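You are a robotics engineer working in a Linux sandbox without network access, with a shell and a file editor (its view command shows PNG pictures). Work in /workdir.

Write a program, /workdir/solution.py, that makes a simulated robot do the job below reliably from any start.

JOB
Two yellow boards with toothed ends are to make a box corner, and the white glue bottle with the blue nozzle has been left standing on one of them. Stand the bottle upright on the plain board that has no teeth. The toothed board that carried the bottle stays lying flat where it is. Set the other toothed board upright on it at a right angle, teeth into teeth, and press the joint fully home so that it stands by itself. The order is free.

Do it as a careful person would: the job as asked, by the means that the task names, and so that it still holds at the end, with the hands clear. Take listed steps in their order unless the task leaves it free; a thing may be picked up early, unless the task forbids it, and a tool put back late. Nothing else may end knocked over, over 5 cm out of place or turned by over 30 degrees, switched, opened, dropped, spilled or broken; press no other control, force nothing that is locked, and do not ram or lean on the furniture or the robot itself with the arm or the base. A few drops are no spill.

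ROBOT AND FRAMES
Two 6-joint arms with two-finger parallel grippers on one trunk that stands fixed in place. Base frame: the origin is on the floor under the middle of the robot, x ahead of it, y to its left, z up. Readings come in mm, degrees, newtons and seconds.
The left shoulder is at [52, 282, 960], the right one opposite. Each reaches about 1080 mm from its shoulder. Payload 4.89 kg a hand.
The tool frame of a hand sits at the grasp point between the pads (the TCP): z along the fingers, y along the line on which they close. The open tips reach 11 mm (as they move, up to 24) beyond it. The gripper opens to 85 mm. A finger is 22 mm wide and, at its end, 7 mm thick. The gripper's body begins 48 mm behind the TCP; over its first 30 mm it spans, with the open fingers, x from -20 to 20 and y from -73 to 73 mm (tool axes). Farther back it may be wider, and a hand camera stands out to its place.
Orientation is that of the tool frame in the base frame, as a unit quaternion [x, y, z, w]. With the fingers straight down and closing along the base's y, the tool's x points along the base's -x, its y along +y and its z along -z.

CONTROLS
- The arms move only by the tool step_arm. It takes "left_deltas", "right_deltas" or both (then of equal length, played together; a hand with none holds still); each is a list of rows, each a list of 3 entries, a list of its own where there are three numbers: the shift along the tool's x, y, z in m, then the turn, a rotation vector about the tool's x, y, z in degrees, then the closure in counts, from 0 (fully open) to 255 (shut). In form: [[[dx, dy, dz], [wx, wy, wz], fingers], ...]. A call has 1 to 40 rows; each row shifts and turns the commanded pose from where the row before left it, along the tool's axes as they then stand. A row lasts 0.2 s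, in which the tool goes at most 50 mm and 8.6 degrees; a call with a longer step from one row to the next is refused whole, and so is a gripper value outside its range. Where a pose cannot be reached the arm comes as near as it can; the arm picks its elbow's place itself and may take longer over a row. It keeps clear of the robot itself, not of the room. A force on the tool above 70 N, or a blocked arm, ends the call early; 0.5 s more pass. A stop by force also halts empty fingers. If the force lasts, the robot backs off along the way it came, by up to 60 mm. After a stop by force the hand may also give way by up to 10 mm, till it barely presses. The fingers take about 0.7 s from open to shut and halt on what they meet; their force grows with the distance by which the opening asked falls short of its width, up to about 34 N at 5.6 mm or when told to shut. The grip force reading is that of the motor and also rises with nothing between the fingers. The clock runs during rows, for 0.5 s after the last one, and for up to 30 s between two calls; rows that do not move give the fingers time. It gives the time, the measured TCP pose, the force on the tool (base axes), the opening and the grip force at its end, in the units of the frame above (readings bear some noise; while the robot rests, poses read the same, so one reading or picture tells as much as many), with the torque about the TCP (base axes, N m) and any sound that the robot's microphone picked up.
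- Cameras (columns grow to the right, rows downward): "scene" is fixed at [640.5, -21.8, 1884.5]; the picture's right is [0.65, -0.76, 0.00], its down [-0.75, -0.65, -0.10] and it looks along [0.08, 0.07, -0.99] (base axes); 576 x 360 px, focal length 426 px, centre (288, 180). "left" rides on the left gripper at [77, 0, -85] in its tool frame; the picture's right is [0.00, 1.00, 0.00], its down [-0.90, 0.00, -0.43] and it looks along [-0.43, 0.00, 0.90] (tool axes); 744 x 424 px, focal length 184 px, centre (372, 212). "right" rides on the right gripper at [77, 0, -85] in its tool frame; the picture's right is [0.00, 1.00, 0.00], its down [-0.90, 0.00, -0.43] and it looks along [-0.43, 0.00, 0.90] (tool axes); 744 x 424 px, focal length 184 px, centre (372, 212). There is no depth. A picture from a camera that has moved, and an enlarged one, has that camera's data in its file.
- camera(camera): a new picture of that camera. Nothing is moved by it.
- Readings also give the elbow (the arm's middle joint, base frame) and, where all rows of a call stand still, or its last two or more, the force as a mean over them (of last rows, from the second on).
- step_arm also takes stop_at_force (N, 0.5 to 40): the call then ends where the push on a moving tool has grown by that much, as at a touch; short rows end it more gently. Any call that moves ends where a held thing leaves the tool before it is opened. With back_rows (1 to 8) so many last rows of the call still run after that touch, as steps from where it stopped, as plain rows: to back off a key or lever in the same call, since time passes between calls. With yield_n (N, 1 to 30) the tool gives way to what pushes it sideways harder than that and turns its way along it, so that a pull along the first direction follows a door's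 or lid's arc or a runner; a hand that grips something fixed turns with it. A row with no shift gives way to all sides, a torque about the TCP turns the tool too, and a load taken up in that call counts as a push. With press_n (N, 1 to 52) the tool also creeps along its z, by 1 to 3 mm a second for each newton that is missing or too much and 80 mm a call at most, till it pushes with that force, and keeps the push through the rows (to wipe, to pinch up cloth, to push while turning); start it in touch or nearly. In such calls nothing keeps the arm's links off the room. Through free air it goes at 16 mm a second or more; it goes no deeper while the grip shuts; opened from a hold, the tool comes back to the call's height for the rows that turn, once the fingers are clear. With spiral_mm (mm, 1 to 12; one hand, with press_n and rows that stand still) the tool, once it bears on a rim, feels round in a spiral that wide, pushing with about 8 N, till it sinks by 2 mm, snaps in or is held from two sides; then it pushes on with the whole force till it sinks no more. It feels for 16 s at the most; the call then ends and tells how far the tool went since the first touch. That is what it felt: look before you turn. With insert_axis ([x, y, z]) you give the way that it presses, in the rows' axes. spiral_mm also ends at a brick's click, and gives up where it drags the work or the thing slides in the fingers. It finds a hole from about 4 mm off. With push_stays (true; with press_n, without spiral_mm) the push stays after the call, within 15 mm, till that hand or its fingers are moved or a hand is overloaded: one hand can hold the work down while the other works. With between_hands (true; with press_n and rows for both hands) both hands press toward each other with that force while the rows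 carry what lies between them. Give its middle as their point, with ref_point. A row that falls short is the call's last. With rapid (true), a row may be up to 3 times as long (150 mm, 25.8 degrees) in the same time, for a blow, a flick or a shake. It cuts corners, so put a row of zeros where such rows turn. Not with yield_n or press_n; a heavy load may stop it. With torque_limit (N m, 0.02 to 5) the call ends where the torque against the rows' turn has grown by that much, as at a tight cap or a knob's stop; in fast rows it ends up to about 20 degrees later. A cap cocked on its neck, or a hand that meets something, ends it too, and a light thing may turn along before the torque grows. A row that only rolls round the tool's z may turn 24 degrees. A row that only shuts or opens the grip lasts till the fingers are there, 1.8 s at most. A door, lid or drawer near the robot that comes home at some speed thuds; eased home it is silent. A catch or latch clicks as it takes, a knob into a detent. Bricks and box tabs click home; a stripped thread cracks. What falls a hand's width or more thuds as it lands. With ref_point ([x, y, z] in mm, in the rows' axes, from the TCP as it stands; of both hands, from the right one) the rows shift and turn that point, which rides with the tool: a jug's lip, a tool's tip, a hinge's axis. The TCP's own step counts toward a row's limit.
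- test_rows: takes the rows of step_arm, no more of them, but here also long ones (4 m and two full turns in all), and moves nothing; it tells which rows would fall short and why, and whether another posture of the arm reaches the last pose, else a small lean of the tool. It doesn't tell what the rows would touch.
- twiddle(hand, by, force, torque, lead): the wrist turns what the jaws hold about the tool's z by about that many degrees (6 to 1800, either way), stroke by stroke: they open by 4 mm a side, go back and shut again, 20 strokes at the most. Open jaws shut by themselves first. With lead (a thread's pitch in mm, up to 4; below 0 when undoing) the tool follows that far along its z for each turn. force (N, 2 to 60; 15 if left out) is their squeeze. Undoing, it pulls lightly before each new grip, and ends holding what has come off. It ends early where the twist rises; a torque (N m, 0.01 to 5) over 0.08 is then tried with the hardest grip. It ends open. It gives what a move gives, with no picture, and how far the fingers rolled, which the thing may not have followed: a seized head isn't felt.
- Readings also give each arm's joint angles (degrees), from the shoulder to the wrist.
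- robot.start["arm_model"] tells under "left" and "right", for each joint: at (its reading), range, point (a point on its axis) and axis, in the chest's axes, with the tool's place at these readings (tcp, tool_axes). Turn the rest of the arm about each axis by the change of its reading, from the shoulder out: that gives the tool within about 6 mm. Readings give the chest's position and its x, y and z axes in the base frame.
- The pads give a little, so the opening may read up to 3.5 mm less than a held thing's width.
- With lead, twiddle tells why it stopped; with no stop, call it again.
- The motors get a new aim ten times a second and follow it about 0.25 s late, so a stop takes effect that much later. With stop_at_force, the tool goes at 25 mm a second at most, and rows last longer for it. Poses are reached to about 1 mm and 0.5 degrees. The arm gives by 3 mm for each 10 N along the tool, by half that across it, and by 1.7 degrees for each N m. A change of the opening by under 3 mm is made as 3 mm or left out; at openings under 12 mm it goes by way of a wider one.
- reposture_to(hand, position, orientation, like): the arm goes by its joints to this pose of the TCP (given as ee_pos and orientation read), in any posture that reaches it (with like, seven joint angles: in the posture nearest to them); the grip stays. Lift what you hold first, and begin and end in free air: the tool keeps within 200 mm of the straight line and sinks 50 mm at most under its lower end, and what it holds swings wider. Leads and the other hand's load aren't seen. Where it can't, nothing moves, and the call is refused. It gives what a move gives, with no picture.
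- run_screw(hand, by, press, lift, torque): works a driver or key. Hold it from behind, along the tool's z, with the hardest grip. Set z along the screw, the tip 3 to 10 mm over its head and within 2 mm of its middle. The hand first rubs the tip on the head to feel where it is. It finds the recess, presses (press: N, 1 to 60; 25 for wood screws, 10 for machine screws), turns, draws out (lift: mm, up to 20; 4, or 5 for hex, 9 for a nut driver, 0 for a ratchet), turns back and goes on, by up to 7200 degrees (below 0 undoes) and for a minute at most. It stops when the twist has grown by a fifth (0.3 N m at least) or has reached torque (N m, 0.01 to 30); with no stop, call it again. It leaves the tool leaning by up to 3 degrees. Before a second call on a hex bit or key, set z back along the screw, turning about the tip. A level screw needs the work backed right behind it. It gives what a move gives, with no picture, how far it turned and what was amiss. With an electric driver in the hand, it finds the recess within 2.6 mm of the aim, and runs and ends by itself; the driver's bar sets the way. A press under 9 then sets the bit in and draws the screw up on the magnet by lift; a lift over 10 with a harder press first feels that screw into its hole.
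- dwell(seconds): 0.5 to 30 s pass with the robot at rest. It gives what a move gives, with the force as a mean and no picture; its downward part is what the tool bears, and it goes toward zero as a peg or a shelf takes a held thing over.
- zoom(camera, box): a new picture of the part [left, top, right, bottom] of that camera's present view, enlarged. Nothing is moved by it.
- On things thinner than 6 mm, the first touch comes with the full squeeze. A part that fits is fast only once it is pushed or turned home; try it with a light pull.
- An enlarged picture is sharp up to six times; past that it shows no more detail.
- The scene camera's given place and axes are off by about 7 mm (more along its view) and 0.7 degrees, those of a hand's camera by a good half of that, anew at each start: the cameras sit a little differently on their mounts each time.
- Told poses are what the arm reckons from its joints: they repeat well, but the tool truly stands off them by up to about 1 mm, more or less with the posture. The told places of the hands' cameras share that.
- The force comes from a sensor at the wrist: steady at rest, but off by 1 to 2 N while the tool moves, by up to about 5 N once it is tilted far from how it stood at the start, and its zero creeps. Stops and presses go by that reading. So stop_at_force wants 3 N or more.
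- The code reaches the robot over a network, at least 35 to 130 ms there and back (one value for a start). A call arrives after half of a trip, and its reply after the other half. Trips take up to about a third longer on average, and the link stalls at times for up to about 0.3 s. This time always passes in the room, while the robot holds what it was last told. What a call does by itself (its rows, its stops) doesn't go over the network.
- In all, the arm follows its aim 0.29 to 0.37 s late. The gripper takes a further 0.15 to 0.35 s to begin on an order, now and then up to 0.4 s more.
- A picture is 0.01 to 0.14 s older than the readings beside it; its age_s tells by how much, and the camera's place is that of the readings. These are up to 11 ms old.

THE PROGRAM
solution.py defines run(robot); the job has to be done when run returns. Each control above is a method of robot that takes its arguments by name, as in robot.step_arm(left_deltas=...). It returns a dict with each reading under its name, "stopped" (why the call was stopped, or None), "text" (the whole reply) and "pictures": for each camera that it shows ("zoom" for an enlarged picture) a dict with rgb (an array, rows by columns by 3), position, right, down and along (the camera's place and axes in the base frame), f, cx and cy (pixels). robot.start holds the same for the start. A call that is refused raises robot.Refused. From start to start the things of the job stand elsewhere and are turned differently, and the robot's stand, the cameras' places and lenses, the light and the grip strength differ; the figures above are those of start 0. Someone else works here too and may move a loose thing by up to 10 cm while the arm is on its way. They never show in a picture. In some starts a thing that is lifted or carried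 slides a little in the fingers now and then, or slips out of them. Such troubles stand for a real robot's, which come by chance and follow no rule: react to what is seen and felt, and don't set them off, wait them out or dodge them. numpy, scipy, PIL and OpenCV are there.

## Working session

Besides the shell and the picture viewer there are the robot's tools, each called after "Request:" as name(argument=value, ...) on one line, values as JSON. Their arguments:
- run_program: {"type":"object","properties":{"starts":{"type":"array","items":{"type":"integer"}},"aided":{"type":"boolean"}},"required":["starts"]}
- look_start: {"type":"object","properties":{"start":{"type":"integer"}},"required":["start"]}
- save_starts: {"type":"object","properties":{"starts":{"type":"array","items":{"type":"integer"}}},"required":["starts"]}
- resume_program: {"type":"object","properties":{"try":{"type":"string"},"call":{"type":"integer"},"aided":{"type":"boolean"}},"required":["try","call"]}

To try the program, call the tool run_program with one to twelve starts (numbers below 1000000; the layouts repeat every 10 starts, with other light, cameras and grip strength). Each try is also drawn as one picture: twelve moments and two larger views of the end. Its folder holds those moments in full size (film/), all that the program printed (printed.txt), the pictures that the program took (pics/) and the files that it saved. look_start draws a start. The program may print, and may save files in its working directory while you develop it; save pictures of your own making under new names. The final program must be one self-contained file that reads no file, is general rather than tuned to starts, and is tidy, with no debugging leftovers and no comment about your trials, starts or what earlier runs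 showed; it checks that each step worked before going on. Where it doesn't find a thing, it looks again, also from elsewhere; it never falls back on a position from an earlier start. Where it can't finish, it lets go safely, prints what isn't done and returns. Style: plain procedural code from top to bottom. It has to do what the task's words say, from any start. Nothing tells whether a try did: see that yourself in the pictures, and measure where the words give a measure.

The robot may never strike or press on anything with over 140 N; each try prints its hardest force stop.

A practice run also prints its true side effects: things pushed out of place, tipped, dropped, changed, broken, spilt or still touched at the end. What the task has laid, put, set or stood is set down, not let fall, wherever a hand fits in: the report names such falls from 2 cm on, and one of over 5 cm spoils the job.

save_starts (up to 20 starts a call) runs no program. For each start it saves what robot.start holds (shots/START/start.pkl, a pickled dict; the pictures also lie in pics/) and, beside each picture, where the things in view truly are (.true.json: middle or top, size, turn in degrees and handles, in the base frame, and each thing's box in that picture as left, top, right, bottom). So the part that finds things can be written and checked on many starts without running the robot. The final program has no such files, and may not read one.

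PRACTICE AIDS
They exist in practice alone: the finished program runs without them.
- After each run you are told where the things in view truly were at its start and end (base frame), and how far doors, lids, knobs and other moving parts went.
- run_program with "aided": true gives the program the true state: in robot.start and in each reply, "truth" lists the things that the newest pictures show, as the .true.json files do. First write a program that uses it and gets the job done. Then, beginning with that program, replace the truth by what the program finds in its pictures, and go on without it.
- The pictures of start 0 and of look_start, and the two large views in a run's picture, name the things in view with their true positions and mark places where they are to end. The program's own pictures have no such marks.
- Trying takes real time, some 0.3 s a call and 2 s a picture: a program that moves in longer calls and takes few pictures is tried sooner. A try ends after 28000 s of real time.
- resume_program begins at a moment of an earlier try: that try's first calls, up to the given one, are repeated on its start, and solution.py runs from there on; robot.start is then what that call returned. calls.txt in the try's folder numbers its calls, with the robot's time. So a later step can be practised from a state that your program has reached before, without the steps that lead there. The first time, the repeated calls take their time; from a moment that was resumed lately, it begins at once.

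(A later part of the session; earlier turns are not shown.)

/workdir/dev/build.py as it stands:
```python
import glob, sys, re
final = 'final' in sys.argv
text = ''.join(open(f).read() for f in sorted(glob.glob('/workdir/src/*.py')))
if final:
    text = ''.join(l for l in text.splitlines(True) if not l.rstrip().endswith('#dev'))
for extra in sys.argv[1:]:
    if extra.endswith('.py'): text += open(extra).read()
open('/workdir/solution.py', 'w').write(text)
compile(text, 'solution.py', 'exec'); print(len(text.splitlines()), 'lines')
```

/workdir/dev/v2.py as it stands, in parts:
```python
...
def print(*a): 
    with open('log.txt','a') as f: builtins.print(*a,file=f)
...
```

Request:
run_program(starts=[60,58,64,62])

```text
start 60: the program ran to its end; ended at 158 s after 130 calls; force stops 0; side effects: none; picture: runs/032_start60/film.png
truly, at the start (base frame, mm): glue bottle middle [710.0, 30.0, 976.0], turned -90.0 degrees; uncut blank middle [760.0, 303.0, 879.0], turned 12.0 degrees; yellow pine side board middle [697.0, -10.0, 879.0], turned -90.0 degrees
truly, at the end (base frame, mm): glue bottle middle [763.0, 303.0, 976.0], turned -70.0 degrees; uncut blank middle [760.0, 303.0, 879.0], turned 12.0 degrees; yellow pine side board middle [697.0, -10.0, 879.0], turned -90.0 degrees; yellow pine end board middle [697.0, -103.0, 973.0], turned -90.0 degrees

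start 58: the program ran to its end; ended at 192 s after 155 calls; force stops 0; side effects: none; picture: runs/032_start58/film.png
truly, at the start (base frame, mm): glue bottle middle [760.0, 80.0, 976.0], turned -90.0 degrees; uncut blank middle [822.0, 318.0, 879.0], turned 52.0 degrees; yellow pine side board middle [747.0, 40.0, 879.0], turned -90.0 degrees
truly, at the end (base frame, mm): glue bottle middle [823.0, 314.0, 976.0], turned -69.0 degrees; uncut blank middle [822.0, 318.0, 879.0], turned 52.0 degrees; yellow pine side board middle [747.0, 40.0, 879.0], turned -90.0 degrees; yellow pine end board middle [747.0, -54.0, 973.0], turned -90.0 degrees

start 64: the program ran to its end; ended at 171 s after 140 calls; force stops 0; side effects: none; picture: runs/032_start64/film.png
truly, at the start (base frame, mm): glue bottle middle [660.0, -20.0, 976.0], turned -90.0 degrees; uncut blank middle [744.0, 406.0, 879.0], turned -60.0 degrees; yellow pine side board middle [647.0, -60.0, 879.0], turned -90.0 degrees
truly, at the end (base frame, mm): glue bottle middle [745.0, 406.0, 976.0], turned -61.0 degrees; uncut blank middle [744.0, 406.0, 879.0], turned -60.0 degrees; yellow pine side board middle [647.0, -57.0, 879.0], turned -90.0 degrees; yellow pine end board middle [647.0, -150.0, 973.0], turned -90.0 degrees

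start 62: the program ran to its end; ended at 212 s after 155 calls; force stops 0; side effects: none; picture: runs/032_start62/film.png
truly, at the start (base frame, mm): glue bottle middle [760.0, 30.0, 976.0], turned -90.0 degrees; uncut blank middle [809.0, 482.0, 879.0], turned -72.0 degrees; yellow pine side board middle [747.0, -10.0, 879.0], turned -90.0 degrees
truly, at the end (base frame, mm): glue bottle middle [809.0, 482.0, 976.0], turned -58.0 degrees; uncut blank middle [809.0, 482.0, 879.0], turned -72.0 degrees; yellow pine side board middle [748.0, -10.0, 879.0], turned -90.0 degrees; yellow pine end board middle [749.0, -103.0, 973.0], turned -90.0 degrees
```

```bash
cd /workdir && for s in 60 58 64 62; do echo == $s; awk '/FAULT/{f=1} f{print}' runs/032_start$s/log.txt | grep -E " joint |FAULT|heard|END" | cut -c1-100; done
```

```text
== 60
 119.3 FAULT falls to the bottom
 122.4 joint [-0.22, 3.69, -0.04] flat [697.16, -103.41, 879.26] 1.0
 128.5 joint [-0.2, 3.73, -1.09] flat [697.2, -103.44, 879.27] 1.0
 131.5 joint [-0.25, 3.57, 9.61] flat [697.23, -103.5, 879.19] 0.95
 133.6 joint [-0.21, 0.46, 9.29] flat [697.22, -103.35, 879.22] 0.95
 138.2 heard: snap
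 146.8 joint [0.02, 0.28, 0.08] flat [697.19, -103.31, 879.25] 1.0
 157.6 END True True
== 58
 157.5 FAULT falls to the bottom
 161.1 joint [-0.06, 2.89, -0.54] flat [746.28, -53.87, 879.63] 1.0
 167.3 joint [-0.14, 3.1, 1.23] flat [746.06, -53.71, 879.68] 0.9
 167.3 FAULT gap overlooked
 180.5 heard: snap
 180.5 joint [-0.22, 0.72, 0.04] flat [746.29, -54.0, 879.64] 1.0
 191.8 END True True
== 64
 131.0 FAULT falls to the bottom
 134.4 joint [-0.15, 2.88, -0.38] flat [648.75, -152.91, 879.47] 1.0
 140.9 joint [0.09, 2.8, 0.09] flat [648.73, -152.87, 879.47] 1.0
 143.7 joint [0.01, 2.79, 9.35] flat [648.66, -152.94, 879.4] 0.96
 145.7 joint [-0.26, 2.6, 8.75] flat [648.71, -150.33, 879.4] 0.77
 147.5 joint [-0.17, 0.06, 9.17] flat [648.6, -150.7, 879.42] 0.97
 152.2 heard: snap
 160.1 joint [-0.0, 0.4, 0.14] flat [648.78, -149.74, 879.49] 0.99
 170.8 END True True
== 62
 130.1 FAULT falls to the bottom
 133.5 joint [-0.17, 3.47, 0.21] flat [748.0, -104.21, 880.28] 1.0
 140.1 joint [-0.04, 3.47, 0.12] flat [748.01, -104.04, 880.26] 0.99
 140.1 FAULT gap overlooked
 153.6 joint [-0.31, 3.41, 0.02] flat [748.0, -104.24, 880.25] 1.0
 165.3 joint [-0.25, 3.37, 0.01] flat [748.1, -104.22, 880.24] 1.0
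 182.2 joint [-0.27, 3.52, -0.05] flat [748.13, -104.26, 880.26] 1.0
 191.4 heard: snap
 200.1 joint [-0.03, 0.34, 0.18] flat [749.36, -103.95, 880.24] 0.96
 211.3 END True True
```

```bash
cd /workdir && python3 dev/build.py && cp -r src src_v5 && cat > dev/brief.py <<'E'
import sys,glob,re,numpy as np
for d in sorted(sum([glob.glob('/workdir/runs/'+a+'_*') for a in sys.argv[1:]],[]),key=lambda d:(d.split('/')[-1][:3],int(d.split('start')[1]))):
    L=open(d+'/log.txt').read().splitlines()
    num=lambda l:[float(x) for x in re.findall(r'-?\d+\.?\d*',l)]
    c=lambda w:sum((' '+w+' ') in l for l in L)
    up=[l for l in L if ' upright ' in l]; J=[l for l in L if ' joint ' in l]
    bott=[num(l) for l in L if ' bottle [' in l]
    sl=[round(num(l)[6]-num(l)[3]) for l in up[:-1] if num(l)[6]-num(l)[3]<-7]
    bs=[round(b[3]-a[3]) for a,b in zip(bott,bott[1:]) if b[3]-a[3]<-7]
    print(d.split('start')[-1],L[-1].split('END')[-1][:14],L[-1].split()[0],'surv',c('survey'),'srch',c('search'),'lv',c('leftview'),'sight %.2f'%min(float(l.split()[4]) for l in L if ' sight ' in l),
      'bmis %.2f'%max([b[4] for b in bott if len(b)>4],default=0),bs,'up %.2f'%min([num(l)[10] for l in up],default=0),'nj',len(J),'fl %.2f'%min([float(l.split()[-1]) for l in J],default=0),num(J[-1])[1:4] if J else '',sl,[l.split(':')[1].strip() for l in L if 'heard' in l],
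      [l.split()[0] for l in L if 'stopped' in l and 'as much' not in l])
E
```

```text
1269 lines
```

Request:
run_program(starts=[69,70,71,72,73,74,75,76,77,78,79,80])

```text
start 69: the program ran to its end; ended at 168 s after 137 calls; force stops 0; side effects: none; picture: runs/033_start69/film.png
truly, at the start (base frame, mm): glue bottle middle [710.0, 30.0, 976.0], turned -90.0 degrees; uncut blank middle [761.0, 308.0, 879.0], turned -148.0 degrees; yellow pine side board middle [697.0, -10.0, 879.0], turned -90.0 degrees; yellow pine end board middle [865.0, -233.0, 879.0], turned 90.0 degrees
truly, at the end (base frame, mm): glue bottle middle [762.0, 308.0, 976.0], turned -70.0 degrees; uncut blank middle [761.0, 308.0, 879.0], turned -148.0 degrees; yellow pine side board middle [697.0, -10.0, 879.0], turned -90.0 degrees; yellow pine end board middle [697.0, -103.0, 973.0], turned -90.0 degrees

start 70: the program ran to its end; ended at 144 s after 110 calls; force stops 0; side effects: none; picture: runs/033_start70/film.png
truly, at the start (base frame, mm): glue bottle middle [710.0, 30.0, 976.0], turned -90.0 degrees; uncut blank middle [760.0, 303.0, 879.0], turned 12.0 degrees; yellow pine side board middle [697.0, -10.0, 879.0], turned -90.0 degrees; yellow pine end board middle [865.0, -233.0, 879.0], turned 90.0 degrees
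truly, at the end (base frame, mm): glue bottle middle [757.0, 301.0, 976.0], turned -70.0 degrees; uncut blank middle [760.0, 303.0, 879.0], turned 12.0 degrees; yellow pine side board middle [698.0, -10.0, 879.0], turned -90.0 degrees; yellow pine end board middle [698.0, -103.0, 973.0], turned -90.0 degrees

start 71: the program ran to its end; ended at 156 s after 120 calls; force stops 0; side effects: none; picture: runs/033_start71/film.png
truly, at the start (base frame, mm): glue bottle middle [710.0, -20.0, 976.0], turned -90.0 degrees; uncut blank middle [798.0, 259.0, 879.0], turned 178.0 degrees; yellow pine side board middle [697.0, -60.0, 879.0], turned -90.0 degrees
truly, at the end (base frame, mm): glue bottle middle [802.0, 259.0, 976.0], turned -74.0 degrees; uncut blank middle [798.0, 259.0, 879.0], turned 178.0 degrees; yellow pine side board middle [697.0, -59.0, 879.0], turned -90.0 degrees; yellow pine end board middle [696.0, -152.0, 973.0], turned -90.0 degrees

start 72: the program ran to its end; ended at 157 s after 128 calls; force stops 0; side effects: none; picture: runs/033_start72/film.png
truly, at the start (base frame, mm): glue bottle middle [760.0, 30.0, 976.0], turned -90.0 degrees; uncut blank middle [809.0, 482.0, 879.0], turned -72.0 degrees; yellow pine side board middle [747.0, -10.0, 879.0], turned -90.0 degrees
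truly, at the end (base frame, mm): glue bottle middle [811.0, 480.0, 976.0], turned -57.0 degrees; uncut blank middle [809.0, 482.0, 879.0], turned -72.0 degrees; yellow pine side board middle [748.0, -10.0, 879.0], turned -90.0 degrees; yellow pine end board middle [748.0, -103.0, 973.0], turned -90.0 degrees

start 73: the program ran to its end; ended at 221 s after 176 calls; force stops 0; side effects: none; picture: runs/033_start73/film.png
truly, at the start (base frame, mm): glue bottle middle [710.0, 30.0, 976.0], turned -90.0 degrees; uncut blank middle [762.0, 277.0, 879.0], turned -152.0 degrees; yellow pine side board middle [697.0, -10.0, 879.0], turned -90.0 degrees
truly, at the end (base frame, mm): glue bottle middle [761.0, 275.0, 976.0], turned -74.0 degrees; uncut blank middle [762.0, 277.0, 879.0], turned -152.0 degrees; yellow pine side board middle [697.0, -10.0, 879.0], turned -90.0 degrees; yellow pine end board middle [697.0, -103.0, 973.0], turned -90.0 degrees

start 74: the program ran to its end; ended at 153 s after 133 calls; force stops 0; side effects: none; picture: runs/033_start74/film.png
truly, at the start (base frame, mm): glue bottle middle [660.0, -20.0, 976.0], turned -90.0 degrees; uncut blank middle [744.0, 406.0, 879.0], turned -60.0 degrees; yellow pine side board middle [647.0, -60.0, 879.0], turned -90.0 degrees; yellow pine end board middle [815.0, -283.0, 879.0], turned 90.0 degrees
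truly, at the end (base frame, mm): glue bottle middle [746.0, 399.0, 976.0], turned -62.0 degrees; uncut blank middle [744.0, 406.0, 879.0], turned -60.0 degrees; yellow pine side board middle [647.0, -58.0, 879.0], turned -90.0 degrees; yellow pine end board middle [647.0, -151.0, 973.0], turned -90.0 degrees

start 75: the program ran to its end; ended at 212 s after 170 calls; force stops 0; side effects: none; picture: runs/033_start75/film.png
truly, at the start (base frame, mm): glue bottle middle [710.0, -20.0, 976.0], turned -90.0 degrees; uncut blank middle [745.0, 256.0, 879.0], turned 89.0 degrees; yellow pine side board middle [697.0, -60.0, 879.0], turned -90.0 degrees
truly, at the end (base frame, mm): glue bottle middle [747.0, 254.0, 976.0], turned -77.0 degrees; uncut blank middle [745.0, 256.0, 879.0], turned 89.0 degrees; yellow pine side board middle [698.0, -60.0, 879.0], turned -90.0 degrees; yellow pine end board middle [698.0, -153.0, 973.0], turned -90.0 degrees

start 76: the program ran to its end; ended at 152 s after 129 calls; force stops 0; side effects: none; picture: runs/033_start76/film.png
truly, at the start (base frame, mm): glue bottle middle [760.0, 80.0, 976.0], turned -90.0 degrees; uncut blank middle [863.0, 329.0, 879.0], turned 109.0 degrees; yellow pine side board middle [747.0, 40.0, 879.0], turned -90.0 degrees
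truly, at the end (base frame, mm): glue bottle middle [864.0, 327.0, 976.0], turned -69.0 degrees; uncut blank middle [863.0, 329.0, 879.0], turned 109.0 degrees; yellow pine side board middle [748.0, 40.0, 879.0], turned -90.0 degrees; yellow pine end board middle [748.0, -53.0, 973.0], turned -90.0 degrees

start 77: the program ran to its end; ended at 147 s after 116 calls; force stops 0; side effects: none; picture: runs/033_start77/film.png
truly, at the start (base frame, mm): glue bottle middle [710.0, 30.0, 976.0], turned -90.0 degrees; uncut blank middle [854.0, 377.0, 879.0], turned 51.0 degrees; yellow pine side board middle [697.0, -10.0, 879.0], turned -90.0 degrees; yellow pine end board middle [865.0, -233.0, 879.0], turned 90.0 degrees
truly, at the end (base frame, mm): glue bottle middle [851.0, 375.0, 976.0], turned -65.0 degrees; uncut blank middle [854.0, 377.0, 879.0], turned 51.0 degrees; yellow pine side board middle [697.0, -10.0, 879.0], turned -90.0 degrees; yellow pine end board middle [697.0, -103.0, 973.0], turned -90.0 degrees

start 78: the program ran to its end; ended at 141 s after 110 calls; force stops 0; side effects: none; picture: runs/033_start78/film.png
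truly, at the start (base frame, mm): glue bottle middle [760.0, 80.0, 976.0], turned -90.0 degrees; uncut blank middle [822.0, 318.0, 879.0], turned 52.0 degrees; yellow pine side board middle [747.0, 40.0, 879.0], turned -90.0 degrees
truly, at the end (base frame, mm): glue bottle middle [820.0, 319.0, 976.0], turned -69.0 degrees; uncut blank middle [822.0, 318.0, 879.0], turned 52.0 degrees; yellow pine side board middle [747.0, 40.0, 879.0], turned -90.0 degrees; yellow pine end board middle [747.0, -53.0, 973.0], turned -90.0 degrees

start 79: the program ran to its end; ended at 139 s after 112 calls; force stops 0; side effects: none; picture: runs/033_start79/film.png
truly, at the start (base frame, mm): glue bottle middle [710.0, 30.0, 976.0], turned -90.0 degrees; uncut blank middle [761.0, 308.0, 879.0], turned -148.0 degrees; yellow pine side board middle [697.0, -10.0, 879.0], turned -90.0 degrees; yellow pine end board middle [865.0, -233.0, 879.0], turned 90.0 degrees
truly, at the end (base frame, mm): glue bottle middle [762.0, 309.0, 976.0], turned -70.0 degrees; uncut blank middle [761.0, 308.0, 879.0], turned -148.0 degrees; yellow pine side board middle [697.0, -10.0, 879.0], turned -90.0 degrees; yellow pine end board middle [697.0, -103.0, 973.0], turned -90.0 degrees

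start 80: the program ran to its end; ended at 146 s after 112 calls; force stops 0; side effects: none; picture: runs/033_start80/film.png
truly, at the start (base frame, mm): glue bottle middle [710.0, 30.0, 976.0], turned -90.0 degrees; uncut blank middle [760.0, 303.0, 879.0], turned 12.0 degrees; yellow pine side board middle [697.0, -10.0, 879.0], turned -90.0 degrees; yellow pine end board middle [865.0, -233.0, 879.0], turned 90.0 degrees
truly, at the end (base frame, mm): glue bottle middle [760.0, 304.0, 976.0], turned -71.0 degrees; uncut blank middle [760.0, 303.0, 879.0], turned 12.0 degrees; yellow pine side board middle [697.0, -10.0, 879.0], turned -90.0 degrees; yellow pine end board middle [698.0, -103.0, 973.0], turned -90.0 degrees
```

```bash
cd /workdir && python3 dev/brief.py 033; for s in 73 75; do echo == $s; grep -E " joint | survey |upright|heard" runs/033_start$s/log.txt | awk '/upright/{print $1,$2,$7,$8,$9,$10,$11,$12,$13,"d",$NF;next}{print}' | grep -v joint | cut -c1-90 | head -45; done
```

```text
69  True True 168.1 surv 3 srch 2 lv 1 sight 0.81 bmis 0.29 [] up 0.82 nj 14 fl 0.82 [-0.04, 0.3, 0.15] [] ['snap'] []
70  True True 143.5 surv 3 srch 2 lv 1 sight 0.75 bmis 0.22 [] up 0.90 nj 7 fl 0.86 [0.01, 0.35, 0.09] [] ['snap'] []
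71  True True 155.4 surv 3 srch 2 lv 1 sight 0.79 bmis 0.24 [] up 0.78 nj 11 fl 0.76 [0.01, 0.55, 0.05] [] ['snap'] []
72  True True 156.3 surv 3 srch 2 lv 1 sight 0.79 bmis 0.25 [] up 0.85 nj 11 fl 0.82 [-0.06, 0.64, 0.01] [] ['snap'] []
73  True True 219.9 surv 4 srch 2 lv 1 sight 0.73 bmis 0.23 [-10] up 0.86 nj 15 fl 0.87 [0.19, 0.49, 0.12] [-16, -16, -20, -22] ['snap'] []
74  True True 153.2 surv 3 srch 2 lv 1 sight 0.80 bmis 0.23 [] up 0.87 nj 11 fl 0.85 [-0.05, 0.53, 0.03] [-25] ['snap'] []
75  True True 211.8 surv 5 srch 2 lv 1 sight 0.74 bmis 0.22 [-28] up 0.89 nj 13 fl 0.86 [-0.08, 0.36, 0.05] [] ['snap'] []
76  True True 152.1 surv 3 srch 2 lv 1 sight 0.78 bmis 0.22 [] up 0.91 nj 16 fl 0.84 [-0.11, 0.56, -0.02] [] ['snap'] []
77  True True 146.8 surv 3 srch 2 lv 1 sight 0.78 bmis 0.30 [] up 0.77 nj 7 fl 0.82 [0.01, 0.39, 0.08] [] ['snap'] []
78  True True 140.9 surv 3 srch 2 lv 1 sight 0.64 bmis 0.48 [] up 0.89 nj 7 fl 0.88 [0.02, 0.32, 0.16] [] ['snap'] []
79  True True 139.2 surv 3 srch 2 lv 1 sight 0.76 bmis 0.28 [] up 0.87 nj 7 fl 0.90 [-0.11, 0.48, 0.17] [] ['snap'] []
80  True True 145.4 surv 3 srch 2 lv 1 sight 0.78 bmis 0.18 [] up 0.89 nj 7 fl 0.89 [-0.02, 0.5, 0.09] [] ['snap'] []
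== 73
  11.1 survey [760.84, 275.93, 882.05] [710.53, 28.43, 887.9]
  45.9 survey [761.5, 275.5, 878.92] [720.76, 55.66, 884.77]
  87.6 survey [761.34, 275.19, 878.93] [763.39, 274.02, 884.72]
124.4 upright [-168.94, 30.93, -0.75] [-0.03, -0.27, 0.43] 0.93 d 8.57
126.7 upright [-111.98, 31.72, 2.3] [0.33, 0.29, 0.19] 0.86 d 8.24
129.1 upright [-56.69, 31.14, 4.78] [-0.01, -0.08, 0.2] 0.94 d 9.32
131.6 upright [0.68, 33.38, 3.65] [-0.07, 0.24, -0.41] 0.94 d 9.51
134.8 upright [0.15, 32.27, 0.15] [0.02, -0.0, -0.43] 0.96 d 9.81
139.8 upright [0.2, 32.55, 0.04] [0.05, 0.01, -0.45] 0.92 d 29.59
141.7 upright [0.62, 31.4, 6.99] [0.01, 0.07, -0.41] 0.92 d 13.64
145.5 upright [-0.07, 31.92, 0.04] [-0.0, -0.06, -0.44] 0.89 d 13.47
149.1 upright [-0.01, 32.54, -0.12] [0.03, 0.04, -0.43] 0.92 d 29.4
149.1 upright [-0.06, 32.0, 0.21] [0.03, 0.19, -0.54] 0.87 d 29.74
151.5 upright [0.32, 32.54, 5.05] [-0.1, 0.3, -0.21] 0.93 d 13.8
155.3 upright [0.36, 33.16, -0.18] [-0.07, 0.12, -0.13] 0.95 d 13.43
159.0 upright [0.54, 33.12, -0.11] [-0.04, 0.08, -0.11] 0.92 d 29.6
159.0 upright [0.29, 32.53, 0.18] [-0.04, 0.13, -0.13] 0.9 d 29.89
161.3 upright [-0.07, 32.51, 2.48] [-0.02, 0.21, -0.31] 0.9 d 10.03
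165.0 upright [-0.24, 33.1, -0.25] [-0.02, 0.04, -0.31] 0.92 d 9.71
168.6 upright [-0.26, 33.03, -0.13] [-0.02, 0.02, -0.31] 0.91 d 30.03
168.6 upright [-0.36, 32.64, 0.01] [-0.02, 0.04, -0.29] 0.92 d 30.17
171.8 upright [0.27, 32.46, 0.93] [-0.01, 0.18, -0.42] 0.88 d 8.36
176.3 upright [-0.15, 32.77, -0.07] [-0.0, -0.05, -0.44] 0.94 d 9.1
179.8 upright [-0.12, 32.94, 0.01] [0.02, -0.04, -0.48] 0.93 d 30.28
179.8 upright [-0.17, 32.48, 0.11] [0.01, 0.16, -0.6] 0.87 d 30.39
182.1 upright [0.03, 32.63, 23.11] [-0.06, 0.03, -0.41] 0.98 d 30.37
185.6 upright [-0.27, 3.13, 22.86] [-0.09, -0.03, -0.37] 0.97 d 30.44
187.7 upright [0.11, 3.16, 20.58] [-0.09, -0.2, -0.2] 0.96 d 30.45
190.5 upright [-0.33, 3.15, 15.75] [-0.02, -0.06, -0.35] 0.92 d 30.31
193.0 upright [0.44, 4.07, 8.78] [0.05, -0.16, -0.24] 0.94 d 29.9
195.2 upright [0.05, 0.58, 8.53] [-0.2, -0.12, -0.08] 0.92 d 29.74
 200.0 heard: snap
208.6 upright [0.31, 0.31, 0.14] [0.03, -0.05, -0.08] 1.0 d -34.37
 219.9 survey [759.75, 275.51, 879.44] [762.98, 274.94, 885.12]
== 75
  10.3 survey [744.18, 256.38, 883.42] [711.59, -21.81, 890.01]
  47.1 survey [745.14, 256.87, 880.12] [711.43, 97.34, 883.08]
  75.8 survey [745.74, 256.71, 879.92] [711.11, 95.17, 882.87]
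 112.6 survey [745.71, 256.51, 879.76] [750.34, 254.92, 885.68]
148.7 upright [-169.57, 32.72, 1.14] [0.08, -0.36, 0.53] 0.94 d 10.94
151.0 upright [-112.35, 32.47, 2.99] [0.15, 0.18, 0.15] 0.93 d 10.75
153.3 upright [-55.4, 30.99, 4.46] [0.2, 0.36, -0.48] 0.93 d 11.77
155.5 upright [-1.72, 34.57, 0.81] [-0.32, -0.84, 0.17] 0.93 d 7.47
158.2 upright [-2.0, 34.19, 0.61] [-0.32, -0.07, 0.06] 0.92 d 7.27
162.9 upright [-2.02, 34.05, 0.53] [-0.31, -0.13, 0.0] 0.91 d 29.99
164.6 upright [-1.86, 33.85, 22.67] [-0.34, -0.05, -0.08] 0.9 d 30.34
168.0 upright [-0.23, 3.49, 23.69] [-0.32, -0.11, -0.1] 0.91 d 29.93
169.9 upright [-0.52, 3.3, 20.75] [-0.33, -0.18, -0.13] 0.92 d 29.97
171.7 upright [-0.54, 3.23, 20.79] [-0.32, -0.19, -0.12] 0.91 d 30.0
173.6 upright [0.36, 2.76, 21.18] [-0.33, -0.13, -0.08] 0.93 d 30.0
175.4 upright [0.41, 2.7, 21.18] [-0.38, 0.22, -0.27] 0.95 d 30.02
177.3 upright [-1.19, 3.26, 21.15] [-0.12, -0.5, 0.29] 0.89 d 30.17
179.1 upright [0.38, 2.32, 20.71] [0.08, 0.19, -0.24] 0.98 d 29.95
181.0 upright [0.02, 3.26, 21.4] [0.11, 0.08, -0.15] 0.94 d 30.21
183.6 upright [-0.14, 3.3, 15.68] [0.18, 0.16, -0.17] 0.98 d 29.79
186.0 upright [-0.51, 3.2, 9.61] [0.23, 0.22, -0.25] 0.94 d 29.66
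188.1 upright [0.22, 0.36, 9.24] [0.16, 0.16, -0.21] 0.92 d 29.58
 192.6 heard: snap
201.1 upright [-1.17, 0.36, 0.09] [0.02, -0.01, 0.14] 1.0 d -33.98
 211.8 survey [746.56, 255.89, 879.49] [750.79, 254.26, 885.38]
```

```bash
cd /workdir && awk '$1>28 && $1<112' runs/033_start75/log.txt | sed 's/stopped in row/STOP/; s/(left hand): the force.*//' | cut -c1-150 | head -64
```

```text
  28.8 move left [713.6, 25.6, 974.5] off [-0.22, -0.36, -0.2] [0.0, -0.09, -0.16] F [2.0, -2.3, 2.1] w 41.2 
  28.8 bottle [712.68, 22.08, 896.83] 0.1
  30.0 move left [713.5, 26.3, 979.5] off [-0.1, 0.7, 0.19] [-0.0, 0.01, 0.58] F [3.2, -1.7, 2.0] w 41.2 
  30.0 bottle [712.87, 22.86, 902.18] 0.1
  31.6 move left [718.6, 59.7, 978.8] off [0.74, 0.02, -0.17] [0.0, -0.05, -0.33] F [2.4, -2.3, 1.4] w 41.2 
  31.6 bottle [717.7, 61.2, 897.56] 0.12
  32.9 move left [718.5, 59.3, 982.5] off [-0.1, -0.4, -0.39] [0.02, 0.02, -0.11] F [2.1, -1.6, 0.7] w 41.2 
  32.9 bottle [717.65, 60.89, 900.96] 0.12
  34.5 move left [722.8, 92.5, 983.1] off [-0.18, 0.59, -0.09] [-0.04, -0.09, 0.12] F [1.6, -2.0, 1.0] w 40.7 
  34.5 bottle [721.29, 98.9, 897.96] 0.13
  37.6 move left [722.4, 92.3, 956.0] off [-0.4, -0.2, 20.9] [0.05, -0.04, -0.07] F [2.8, -2.0, 4.3] w 40.7 STOP 12 
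  39.3 move left [722.4, 92.1, 956.0] off [0.0, -0.2, 0.0] [-0.07, 0.4, 0.02] F [2.4, -1.8, 4.2] w 84.8 
  42.6 move left [711.3, 194.9, 1219.6] off [-0.7, 0.02, -0.04] [0.05, -0.08, 0.16] F [2.1, -1.9, 3.8] w 84.8 
  47.1 move left [600.3, 220.9, 1230.1] off [0.3, 0.9, 0.1] [-0.09, 0.1, -0.13] F [-0.6, 0.1, -1.6] w 84.8 
  47.1 plain left [744.18, 256.38, 880.12] -> [745.14, 256.87, 879.68] 88.75 0.94
  47.1 survey [745.14, 256.87, 880.12] [711.43, 97.34, 883.08]
  51.9 move left [680.3, 213.5, 1173.1] off [-0.07, 0.25, 0.02] [-0.02, 0.23, -0.01] F [0.8, -0.8, 0.7] w 84.8 
  51.9 sight left flat 0.92 0.75 [697.54, -153.22, 880.86] est [697.2, -152.86, 879.87] -90.07 1.0 mount [0.76, -4.32, 1.73, -0.47, 0.12, 0.39]
  51.9 two views [722.52, 90.3, 870.41] 0.35
  55.3 move left [693.8, 253.5, 1030.7] off [0.06, -0.03, 0.14] [-0.01, -0.39, 0.48] F [2.1, -0.7, 3.9] w 84.8 
  55.3 sight left flat 0.74 0.65 [697.0, -153.12, 879.93] est [697.2, -152.87, 879.92] -90.06 1.0 mount [0.68, -4.61, 1.57, -0.51, 0.12, 0.38]
  55.3 bottle [722.13, 91.46, 870.39] 0.2
  57.9 move left [708.7, 166.3, 968.6] off [-0.15, -0.47, 0.55] [0.05, -0.04, -0.17] F [2.0, -1.8, 3.7] w 84.8 
  57.9 bottle [721.43, 92.91, 871.0] 0.2
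  59.8 move left [720.4, 98.3, 942.9] off [0.02, -0.52, -0.1] [0.11, 0.03, -0.21] F [2.4, -1.7, 3.2] w 84.8 
  59.8 bottle [721.66, 92.27, 870.32] 0.11
  62.2 move left [720.4, 98.6, 942.9] off [0.0, 0.3, 0.0] [-0.18, 0.03, 0.06] F [2.1, -1.5, 3.3] w 41.6 
  62.2 bottle [720.76, 91.98, 870.42] 0.12
  64.5 move left [720.3, 98.2, 973.2] off [-0.1, -0.4, -0.72] [0.29, 0.09, -0.05] F [2.3, -1.4, 0.9] w 41.2 
  64.5 bottle [721.42, 89.21, 875.01] 0.15
  66.0 move left [720.0, 98.6, 968.4] off [-0.3, 0.4, 43.2] [-0.22, -0.11, -0.13] F [2.5, -2.2, 3.8] w 41.2 STOP 4 
  67.7 move left [720.7, 98.6, 968.3] off [0.7, 0.0, -0.1] [0.0, 0.0, 0.0] F [2.6, -1.4, 4.3] w 84.8 
  71.0 move left [703.3, 200.9, 1219.2] off [-0.05, 0.4, -0.24] [0.11, -0.01, 0.11] F [1.7, -1.5, 3.7] w 84.8 
  75.8 move left [599.7, 219.1, 1230.0] off [-0.3, -0.9, 0.0] [-0.02, 0.1, 0.11] F [-1.2, 0.4, -2.2] w 84.8 
  75.8 plain left [745.14, 256.87, 879.92] -> [745.74, 256.71, 879.63] 88.74 0.94
  75.8 survey [745.74, 256.71, 879.92] [711.11, 95.17, 882.87]
  80.5 move left [679.9, 211.3, 1173.2] off [-0.15, 0.21, 0.33] [0.0, 0.03, -0.12] F [0.2, -0.3, 0.9] w 84.8 
  80.5 sight left flat 0.92 0.75 [697.61, -153.25, 879.98] est [697.3, -152.9, 879.73] -90.08 1.0 mount [0.53, -4.68, 1.69, -0.53, 0.13, 0.41]
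  80.5 two views [722.09, 88.23, 870.4] 0.36
  84.0 move left [694.0, 251.4, 1030.6] off [0.7, -0.06, 0.05] [-0.01, 0.09, 0.04] F [2.6, -1.3, 5.0] w 84.8 
  84.0 sight left flat 0.74 0.65 [696.58, -153.11, 879.91] est [697.21, -152.9, 879.76] -90.08 1.0 mount [0.52, -4.78, 1.63, -0.54, 0.12, 0.41]
  84.0 bottle [721.41, 88.89, 870.24] 0.18
  86.6 move left [708.0, 164.4, 968.1] off [-0.13, 0.19, 0.21] [-0.01, 0.09, 0.04] F [2.0, -1.5, 3.9] w 84.8 
  86.6 bottle [721.07, 91.07, 870.8] 0.22
  88.5 move left [720.2, 96.4, 942.7] off [0.17, -0.58, -0.1] [-0.14, -0.42, -0.11] F [2.0, -1.3, 3.7] w 84.8 
  88.5 bottle [721.33, 89.92, 870.26] 0.11
  90.7 move left [720.2, 96.6, 942.8] off [0.0, 0.2, 0.1] [-0.11, -0.03, 0.11] F [1.8, -1.2, 3.9] w 41.6 
  90.7 bottle [721.03, 89.96, 870.31] 0.11
  92.3 move left [720.3, 96.4, 973.9] off [0.1, -0.2, 0.12] [0.11, 0.03, -0.11] F [2.2, -1.2, 1.2] w 41.6 
  92.3 bottle [721.01, 89.74, 901.26] 0.11
  94.0 move left [725.1, 129.8, 974.1] off [-0.01, 0.02, 0.18] [0.02, -0.04, -0.25] F [2.1, -2.1, 0.7] w 41.6 
  94.0 bottle [726.04, 123.27, 901.32] 0.11
  95.6 move left [729.7, 163.7, 974.3] off [-0.18, 0.56, 0.23] [0.13, -0.04, 0.39] F [2.1, -2.1, 0.8] w 41.6 
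  95.6 bottle [730.65, 156.7, 901.62] 0.12
  97.2 move left [735.1, 196.5, 973.4] off [0.5, -0.52, -0.56] [-0.05, 0.01, -0.22] F [2.2, -2.4, 1.0] w 41.6 
  97.2 bottle [736.23, 189.52, 900.73] 0.13
  98.8 move left [738.9, 230.3, 973.9] off [-0.81, 0.23, -0.06] [-0.03, -0.04, 0.01] F [1.7, -2.0, 0.2] w 41.6 
  98.8 bottle [740.35, 223.45, 901.36] 0.13
 100.5 move left [744.0, 263.4, 974.2] off [-0.15, -0.13, 0.37] [-0.04, 0.09, -0.05] F [2.0, -1.8, 0.5] w 41.6 
 100.5 bottle [745.52, 256.94, 901.56] 0.13
 100.5 plain right [745.74, 256.71, 879.76] -> [745.34, 256.8, 879.43] 88.78 0.87
 102.7 move left [744.7, 263.2, 961.9] off [0.7, -0.2, 35.7] [0.0, 0.0, 0.0] F [2.2, -2.2, 3.5] w 41.6 STOP 6 
 104.6 move left [744.7, 263.2, 961.9] off [0.0, 0.0, 0.0] [-0.11, 0.0, -0.11] F [2.4, -2.0, 3.8] w 85.3 
 107.9 move left [716.3, 362.5, 1219.1] off [-0.37, -0.39, -0.18] [0.18, 0.03, 0.29] F [1.6, -1.6, 3.5] w 85.3 
```

Request:
run_program(starts=[81,82,83,84,85,86,87,88,89,90,91,92])

```text
start 81: the program ran to its end; ended at 162 s after 130 calls; force stops 0; side effects: none; picture: runs/034_start81/film.png
truly, at the start (base frame, mm): glue bottle middle [710.0, -20.0, 976.0], turned -90.0 degrees; uncut blank middle [798.0, 259.0, 879.0], turned 178.0 degrees; yellow pine side board middle [697.0, -60.0, 879.0], turned -90.0 degrees
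truly, at the end (base frame, mm): glue bottle middle [800.0, 260.0, 976.0], turned -74.0 degrees; uncut blank middle [798.0, 259.0, 879.0], turned 178.0 degrees; yellow pine side board middle [698.0, -60.0, 879.0], turned -90.0 degrees; yellow pine end board middle [698.0, -153.0, 973.0], turned -90.0 degrees

start 82: the program ran to its end; ended at 151 s after 124 calls; force stops 0; side effects: none; picture: runs/034_start82/film.png
truly, at the start (base frame, mm): glue bottle middle [760.0, 30.0, 976.0], turned -90.0 degrees; uncut blank middle [809.0, 482.0, 879.0], turned -72.0 degrees; yellow pine side board middle [747.0, -10.0, 879.0], turned -90.0 degrees
truly, at the end (base frame, mm): glue bottle middle [813.0, 479.0, 976.0], turned -57.0 degrees; uncut blank middle [809.0, 482.0, 879.0], turned -72.0 degrees; yellow pine side board middle [748.0, -10.0, 879.0], turned -90.0 degrees; yellow pine end board middle [748.0, -103.0, 973.0], turned -90.0 degrees

start 83: the program ran to its end; ended at 145 s after 113 calls; force stops 0; side effects: none; picture: runs/034_start83/film.png
truly, at the start (base frame, mm): glue bottle middle [710.0, 30.0, 976.0], turned -90.0 degrees; uncut blank middle [762.0, 277.0, 879.0], turned -152.0 degrees; yellow pine side board middle [697.0, -10.0, 879.0], turned -90.0 degrees
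truly, at the end (base frame, mm): glue bottle middle [762.0, 277.0, 976.0], turned -73.0 degrees; uncut blank middle [762.0, 277.0, 879.0], turned -152.0 degrees; yellow pine side board middle [698.0, -10.0, 879.0], turned -90.0 degrees; yellow pine end board middle [698.0, -103.0, 973.0], turned -90.0 degrees

start 84: the program ran to its end; ended at 147 s after 120 calls; force stops 0; side effects: none; picture: runs/034_start84/film.png
truly, at the start (base frame, mm): glue bottle middle [660.0, -20.0, 976.0], turned -90.0 degrees; uncut blank middle [744.0, 406.0, 879.0], turned -60.0 degrees; yellow pine side board middle [647.0, -60.0, 879.0], turned -90.0 degrees; yellow pine end board middle [815.0, -283.0, 879.0], turned 90.0 degrees
truly, at the end (base frame, mm): glue bottle middle [745.0, 405.0, 976.0], turned -61.0 degrees; uncut blank middle [744.0, 406.0, 879.0], turned -60.0 degrees; yellow pine side board middle [647.0, -60.0, 879.0], turned -90.0 degrees; yellow pine end board middle [647.0, -153.0, 973.0], turned -90.0 degrees

start 85: the program ran to its end; ended at 141 s after 112 calls; force stops 0; side effects: none; picture: runs/034_start85/film.png
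truly, at the start (base frame, mm): glue bottle middle [710.0, -20.0, 976.0], turned -90.0 degrees; uncut blank middle [745.0, 256.0, 879.0], turned 89.0 degrees; yellow pine side board middle [697.0, -60.0, 879.0], turned -90.0 degrees; yellow pine end board middle [865.0, -283.0, 879.0], turned 90.0 degrees
truly, at the end (base frame, mm): glue bottle middle [749.0, 253.0, 976.0], turned -74.0 degrees; uncut blank middle [745.0, 256.0, 879.0], turned 89.0 degrees; yellow pine side board middle [698.0, -60.0, 879.0], turned -90.0 degrees; yellow pine end board middle [698.0, -154.0, 973.0], turned -90.0 degrees

start 86: the program ran to its end; ended at 152 s after 114 calls; force stops 0; side effects: none; picture: runs/034_start86/film.png
truly, at the start (base frame, mm): glue bottle middle [760.0, 80.0, 976.0], turned -90.0 degrees; uncut blank middle [863.0, 329.0, 879.0], turned 109.0 degrees; yellow pine side board middle [747.0, 40.0, 879.0], turned -90.0 degrees
truly, at the end (base frame, mm): glue bottle middle [867.0, 330.0, 976.0], turned -69.0 degrees; uncut blank middle [863.0, 329.0, 879.0], turned 109.0 degrees; yellow pine side board middle [747.0, 40.0, 879.0], turned -90.0 degrees; yellow pine end board middle [747.0, -53.0, 973.0], turned -90.0 degrees

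start 87: the program ran to its end; ended at 147 s after 120 calls; force stops 0; side effects: none; picture: runs/034_start87/film.png
truly, at the start (base frame, mm): glue bottle middle [710.0, 30.0, 976.0], turned -90.0 degrees; uncut blank middle [854.0, 377.0, 879.0], turned 51.0 degrees; yellow pine side board middle [697.0, -10.0, 879.0], turned -90.0 degrees; yellow pine end board middle [865.0, -233.0, 879.0], turned 90.0 degrees
truly, at the end (base frame, mm): glue bottle middle [850.0, 373.0, 976.0], turned -65.0 degrees; uncut blank middle [854.0, 377.0, 879.0], turned 51.0 degrees; yellow pine side board middle [697.0, -10.0, 879.0], turned -90.0 degrees; yellow pine end board middle [697.0, -103.0, 973.0], turned -90.0 degrees

start 88: the program ran to its end; ended at 137 s after 110 calls; force stops 0; side effects: none; picture: runs/034_start88/film.png
truly, at the start (base frame, mm): glue bottle middle [760.0, 80.0, 976.0], turned -90.0 degrees; uncut blank middle [822.0, 318.0, 879.0], turned 52.0 degrees; yellow pine side board middle [747.0, 40.0, 879.0], turned -90.0 degrees; yellow pine end board middle [915.0, -183.0, 879.0], turned 90.0 degrees
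truly, at the end (base frame, mm): glue bottle middle [823.0, 316.0, 976.0], turned -70.0 degrees; uncut blank middle [822.0, 318.0, 879.0], turned 52.0 degrees; yellow pine side board middle [748.0, 40.0, 879.0], turned -90.0 degrees; yellow pine end board middle [748.0, -53.0, 973.0], turned -90.0 degrees

start 89: the program ran to its end; ended at 180 s after 148 calls; force stops 0; side effects: none; picture: runs/034_start89/film.png
truly, at the start (base frame, mm): glue bottle middle [710.0, 30.0, 976.0], turned -90.0 degrees; uncut blank middle [761.0, 308.0, 879.0], turned -148.0 degrees; yellow pine side board middle [697.0, -10.0, 879.0], turned -90.0 degrees
truly, at the end (base frame, mm): glue bottle middle [764.0, 304.0, 976.0], turned -70.0 degrees; uncut blank middle [761.0, 308.0, 879.0], turned -148.0 degrees; yellow pine side board middle [697.0, -10.0, 879.0], turned -90.0 degrees; yellow pine end board middle [697.0, -103.0, 973.0], turned -90.0 degrees

start 90: the program ran to its end; ended at 141 s after 116 calls; force stops 0; side effects: none; picture: runs/034_start90/film.png
truly, at the start (base frame, mm): glue bottle middle [710.0, 30.0, 976.0], turned -90.0 degrees; uncut blank middle [760.0, 303.0, 879.0], turned 12.0 degrees; yellow pine side board middle [697.0, -10.0, 879.0], turned -90.0 degrees
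truly, at the end (base frame, mm): glue bottle middle [761.0, 300.0, 976.0], turned -70.0 degrees; uncut blank middle [760.0, 303.0, 879.0], turned 12.0 degrees; yellow pine side board middle [698.0, -8.0, 879.0], turned -90.0 degrees; yellow pine end board middle [699.0, -102.0, 973.0], turned -90.0 degrees

start 91: the program ran to its end; ended at 167 s after 138 calls; force stops 0; side effects: none; picture: runs/034_start91/film.png
truly, at the start (base frame, mm): glue bottle middle [710.0, -20.0, 976.0], turned -90.0 degrees; uncut blank middle [798.0, 259.0, 879.0], turned 178.0 degrees; yellow pine side board middle [697.0, -60.0, 879.0], turned -90.0 degrees; yellow pine end board middle [865.0, -283.0, 879.0], turned 90.0 degrees
truly, at the end (base frame, mm): glue bottle middle [800.0, 258.0, 976.0], turned -75.0 degrees; uncut blank middle [798.0, 259.0, 879.0], turned 178.0 degrees; yellow pine side board middle [697.0, -60.0, 879.0], turned -90.0 degrees; yellow pine end board middle [698.0, -153.0, 973.0], turned -90.0 degrees

start 92: the program ran to its end; ended at 149 s after 124 calls; force stops 0; side effects: none; picture: runs/034_start92/film.png
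truly, at the start (base frame, mm): glue bottle middle [760.0, 30.0, 976.0], turned -90.0 degrees; uncut blank middle [809.0, 482.0, 879.0], turned -72.0 degrees; yellow pine side board middle [747.0, -10.0, 879.0], turned -90.0 degrees
truly, at the end (base frame, mm): glue bottle middle [811.0, 480.0, 976.0], turned -57.0 degrees; uncut blank middle [809.0, 482.0, 879.0], turned -72.0 degrees; yellow pine side board middle [748.0, -9.0, 879.0], turned -90.0 degrees; yellow pine end board middle [748.0, -102.0, 973.0], turned -90.0 degrees
```

```bash
cd /workdir && python3 dev/brief.py 034
```

```text
81  True True 161.8 surv 3 srch 2 lv 1 sight 0.72 bmis 0.22 [] up 0.89 nj 11 fl 0.93 [-0.08, 0.43, 0.0] [-24, -24] ['snap'] []
82  True True 150.5 surv 3 srch 2 lv 1 sight 0.80 bmis 0.42 [] up 0.94 nj 9 fl 0.88 [0.16, 0.71, 0.02] [] ['snap'] []
83  True True 144.9 surv 3 srch 2 lv 1 sight 0.81 bmis 0.24 [] up 0.89 nj 7 fl 0.77 [-0.0, 0.38, 0.21] [] ['snap'] []
84  True True 146.9 surv 3 srch 2 lv 1 sight 0.60 bmis 0.36 [] up 0.87 nj 7 fl 0.85 [0.02, 0.45, 0.01] [] ['snap'] []
85  True True 140.9 surv 3 srch 2 lv 1 sight 0.79 bmis 0.27 [] up 0.81 nj 8 fl 0.83 [-0.03, 0.44, -0.05] [] ['snap'] []
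86  True True 151.9 surv 3 srch 2 lv 1 sight 0.76 bmis 0.26 [] up 0.90 nj 9 fl 0.94 [-0.01, 0.26, 0.24] [] ['snap'] []
87  True True 146.9 surv 3 srch 2 lv 1 sight 0.59 bmis 0.23 [] up 0.91 nj 8 fl 0.88 [-0.08, 0.51, 0.04] [] ['snap'] []
88  True True 136.4 surv 3 srch 2 lv 1 sight 0.79 bmis 0.39 [] up 0.87 nj 7 fl 0.85 [-0.07, 0.35, 0.17] [] ['snap'] []
89  True True 179.6 surv 4 srch 2 lv 1 sight 0.72 bmis 0.26 [-24] up 0.90 nj 13 fl 0.86 [-0.01, 0.4, 0.05] [] ['snap'] []
90  True True 140.7 surv 3 srch 2 lv 1 sight 0.75 bmis 0.23 [] up 0.86 nj 10 fl 0.76 [-0.06, 0.29, 0.15] [] ['snap'] []
91  True True 166.6 surv 4 srch 2 lv 1 sight 0.78 bmis 0.26 [-10] up 0.89 nj 7 fl 0.81 [-0.12, 0.61, 0.04] [] ['snap'] []
92  True True 149.0 surv 3 srch 2 lv 1 sight 0.77 bmis 0.20 [] up 0.89 nj 9 fl 0.87 [-0.0, 0.41, 0.16] [] ['snap'] []
```

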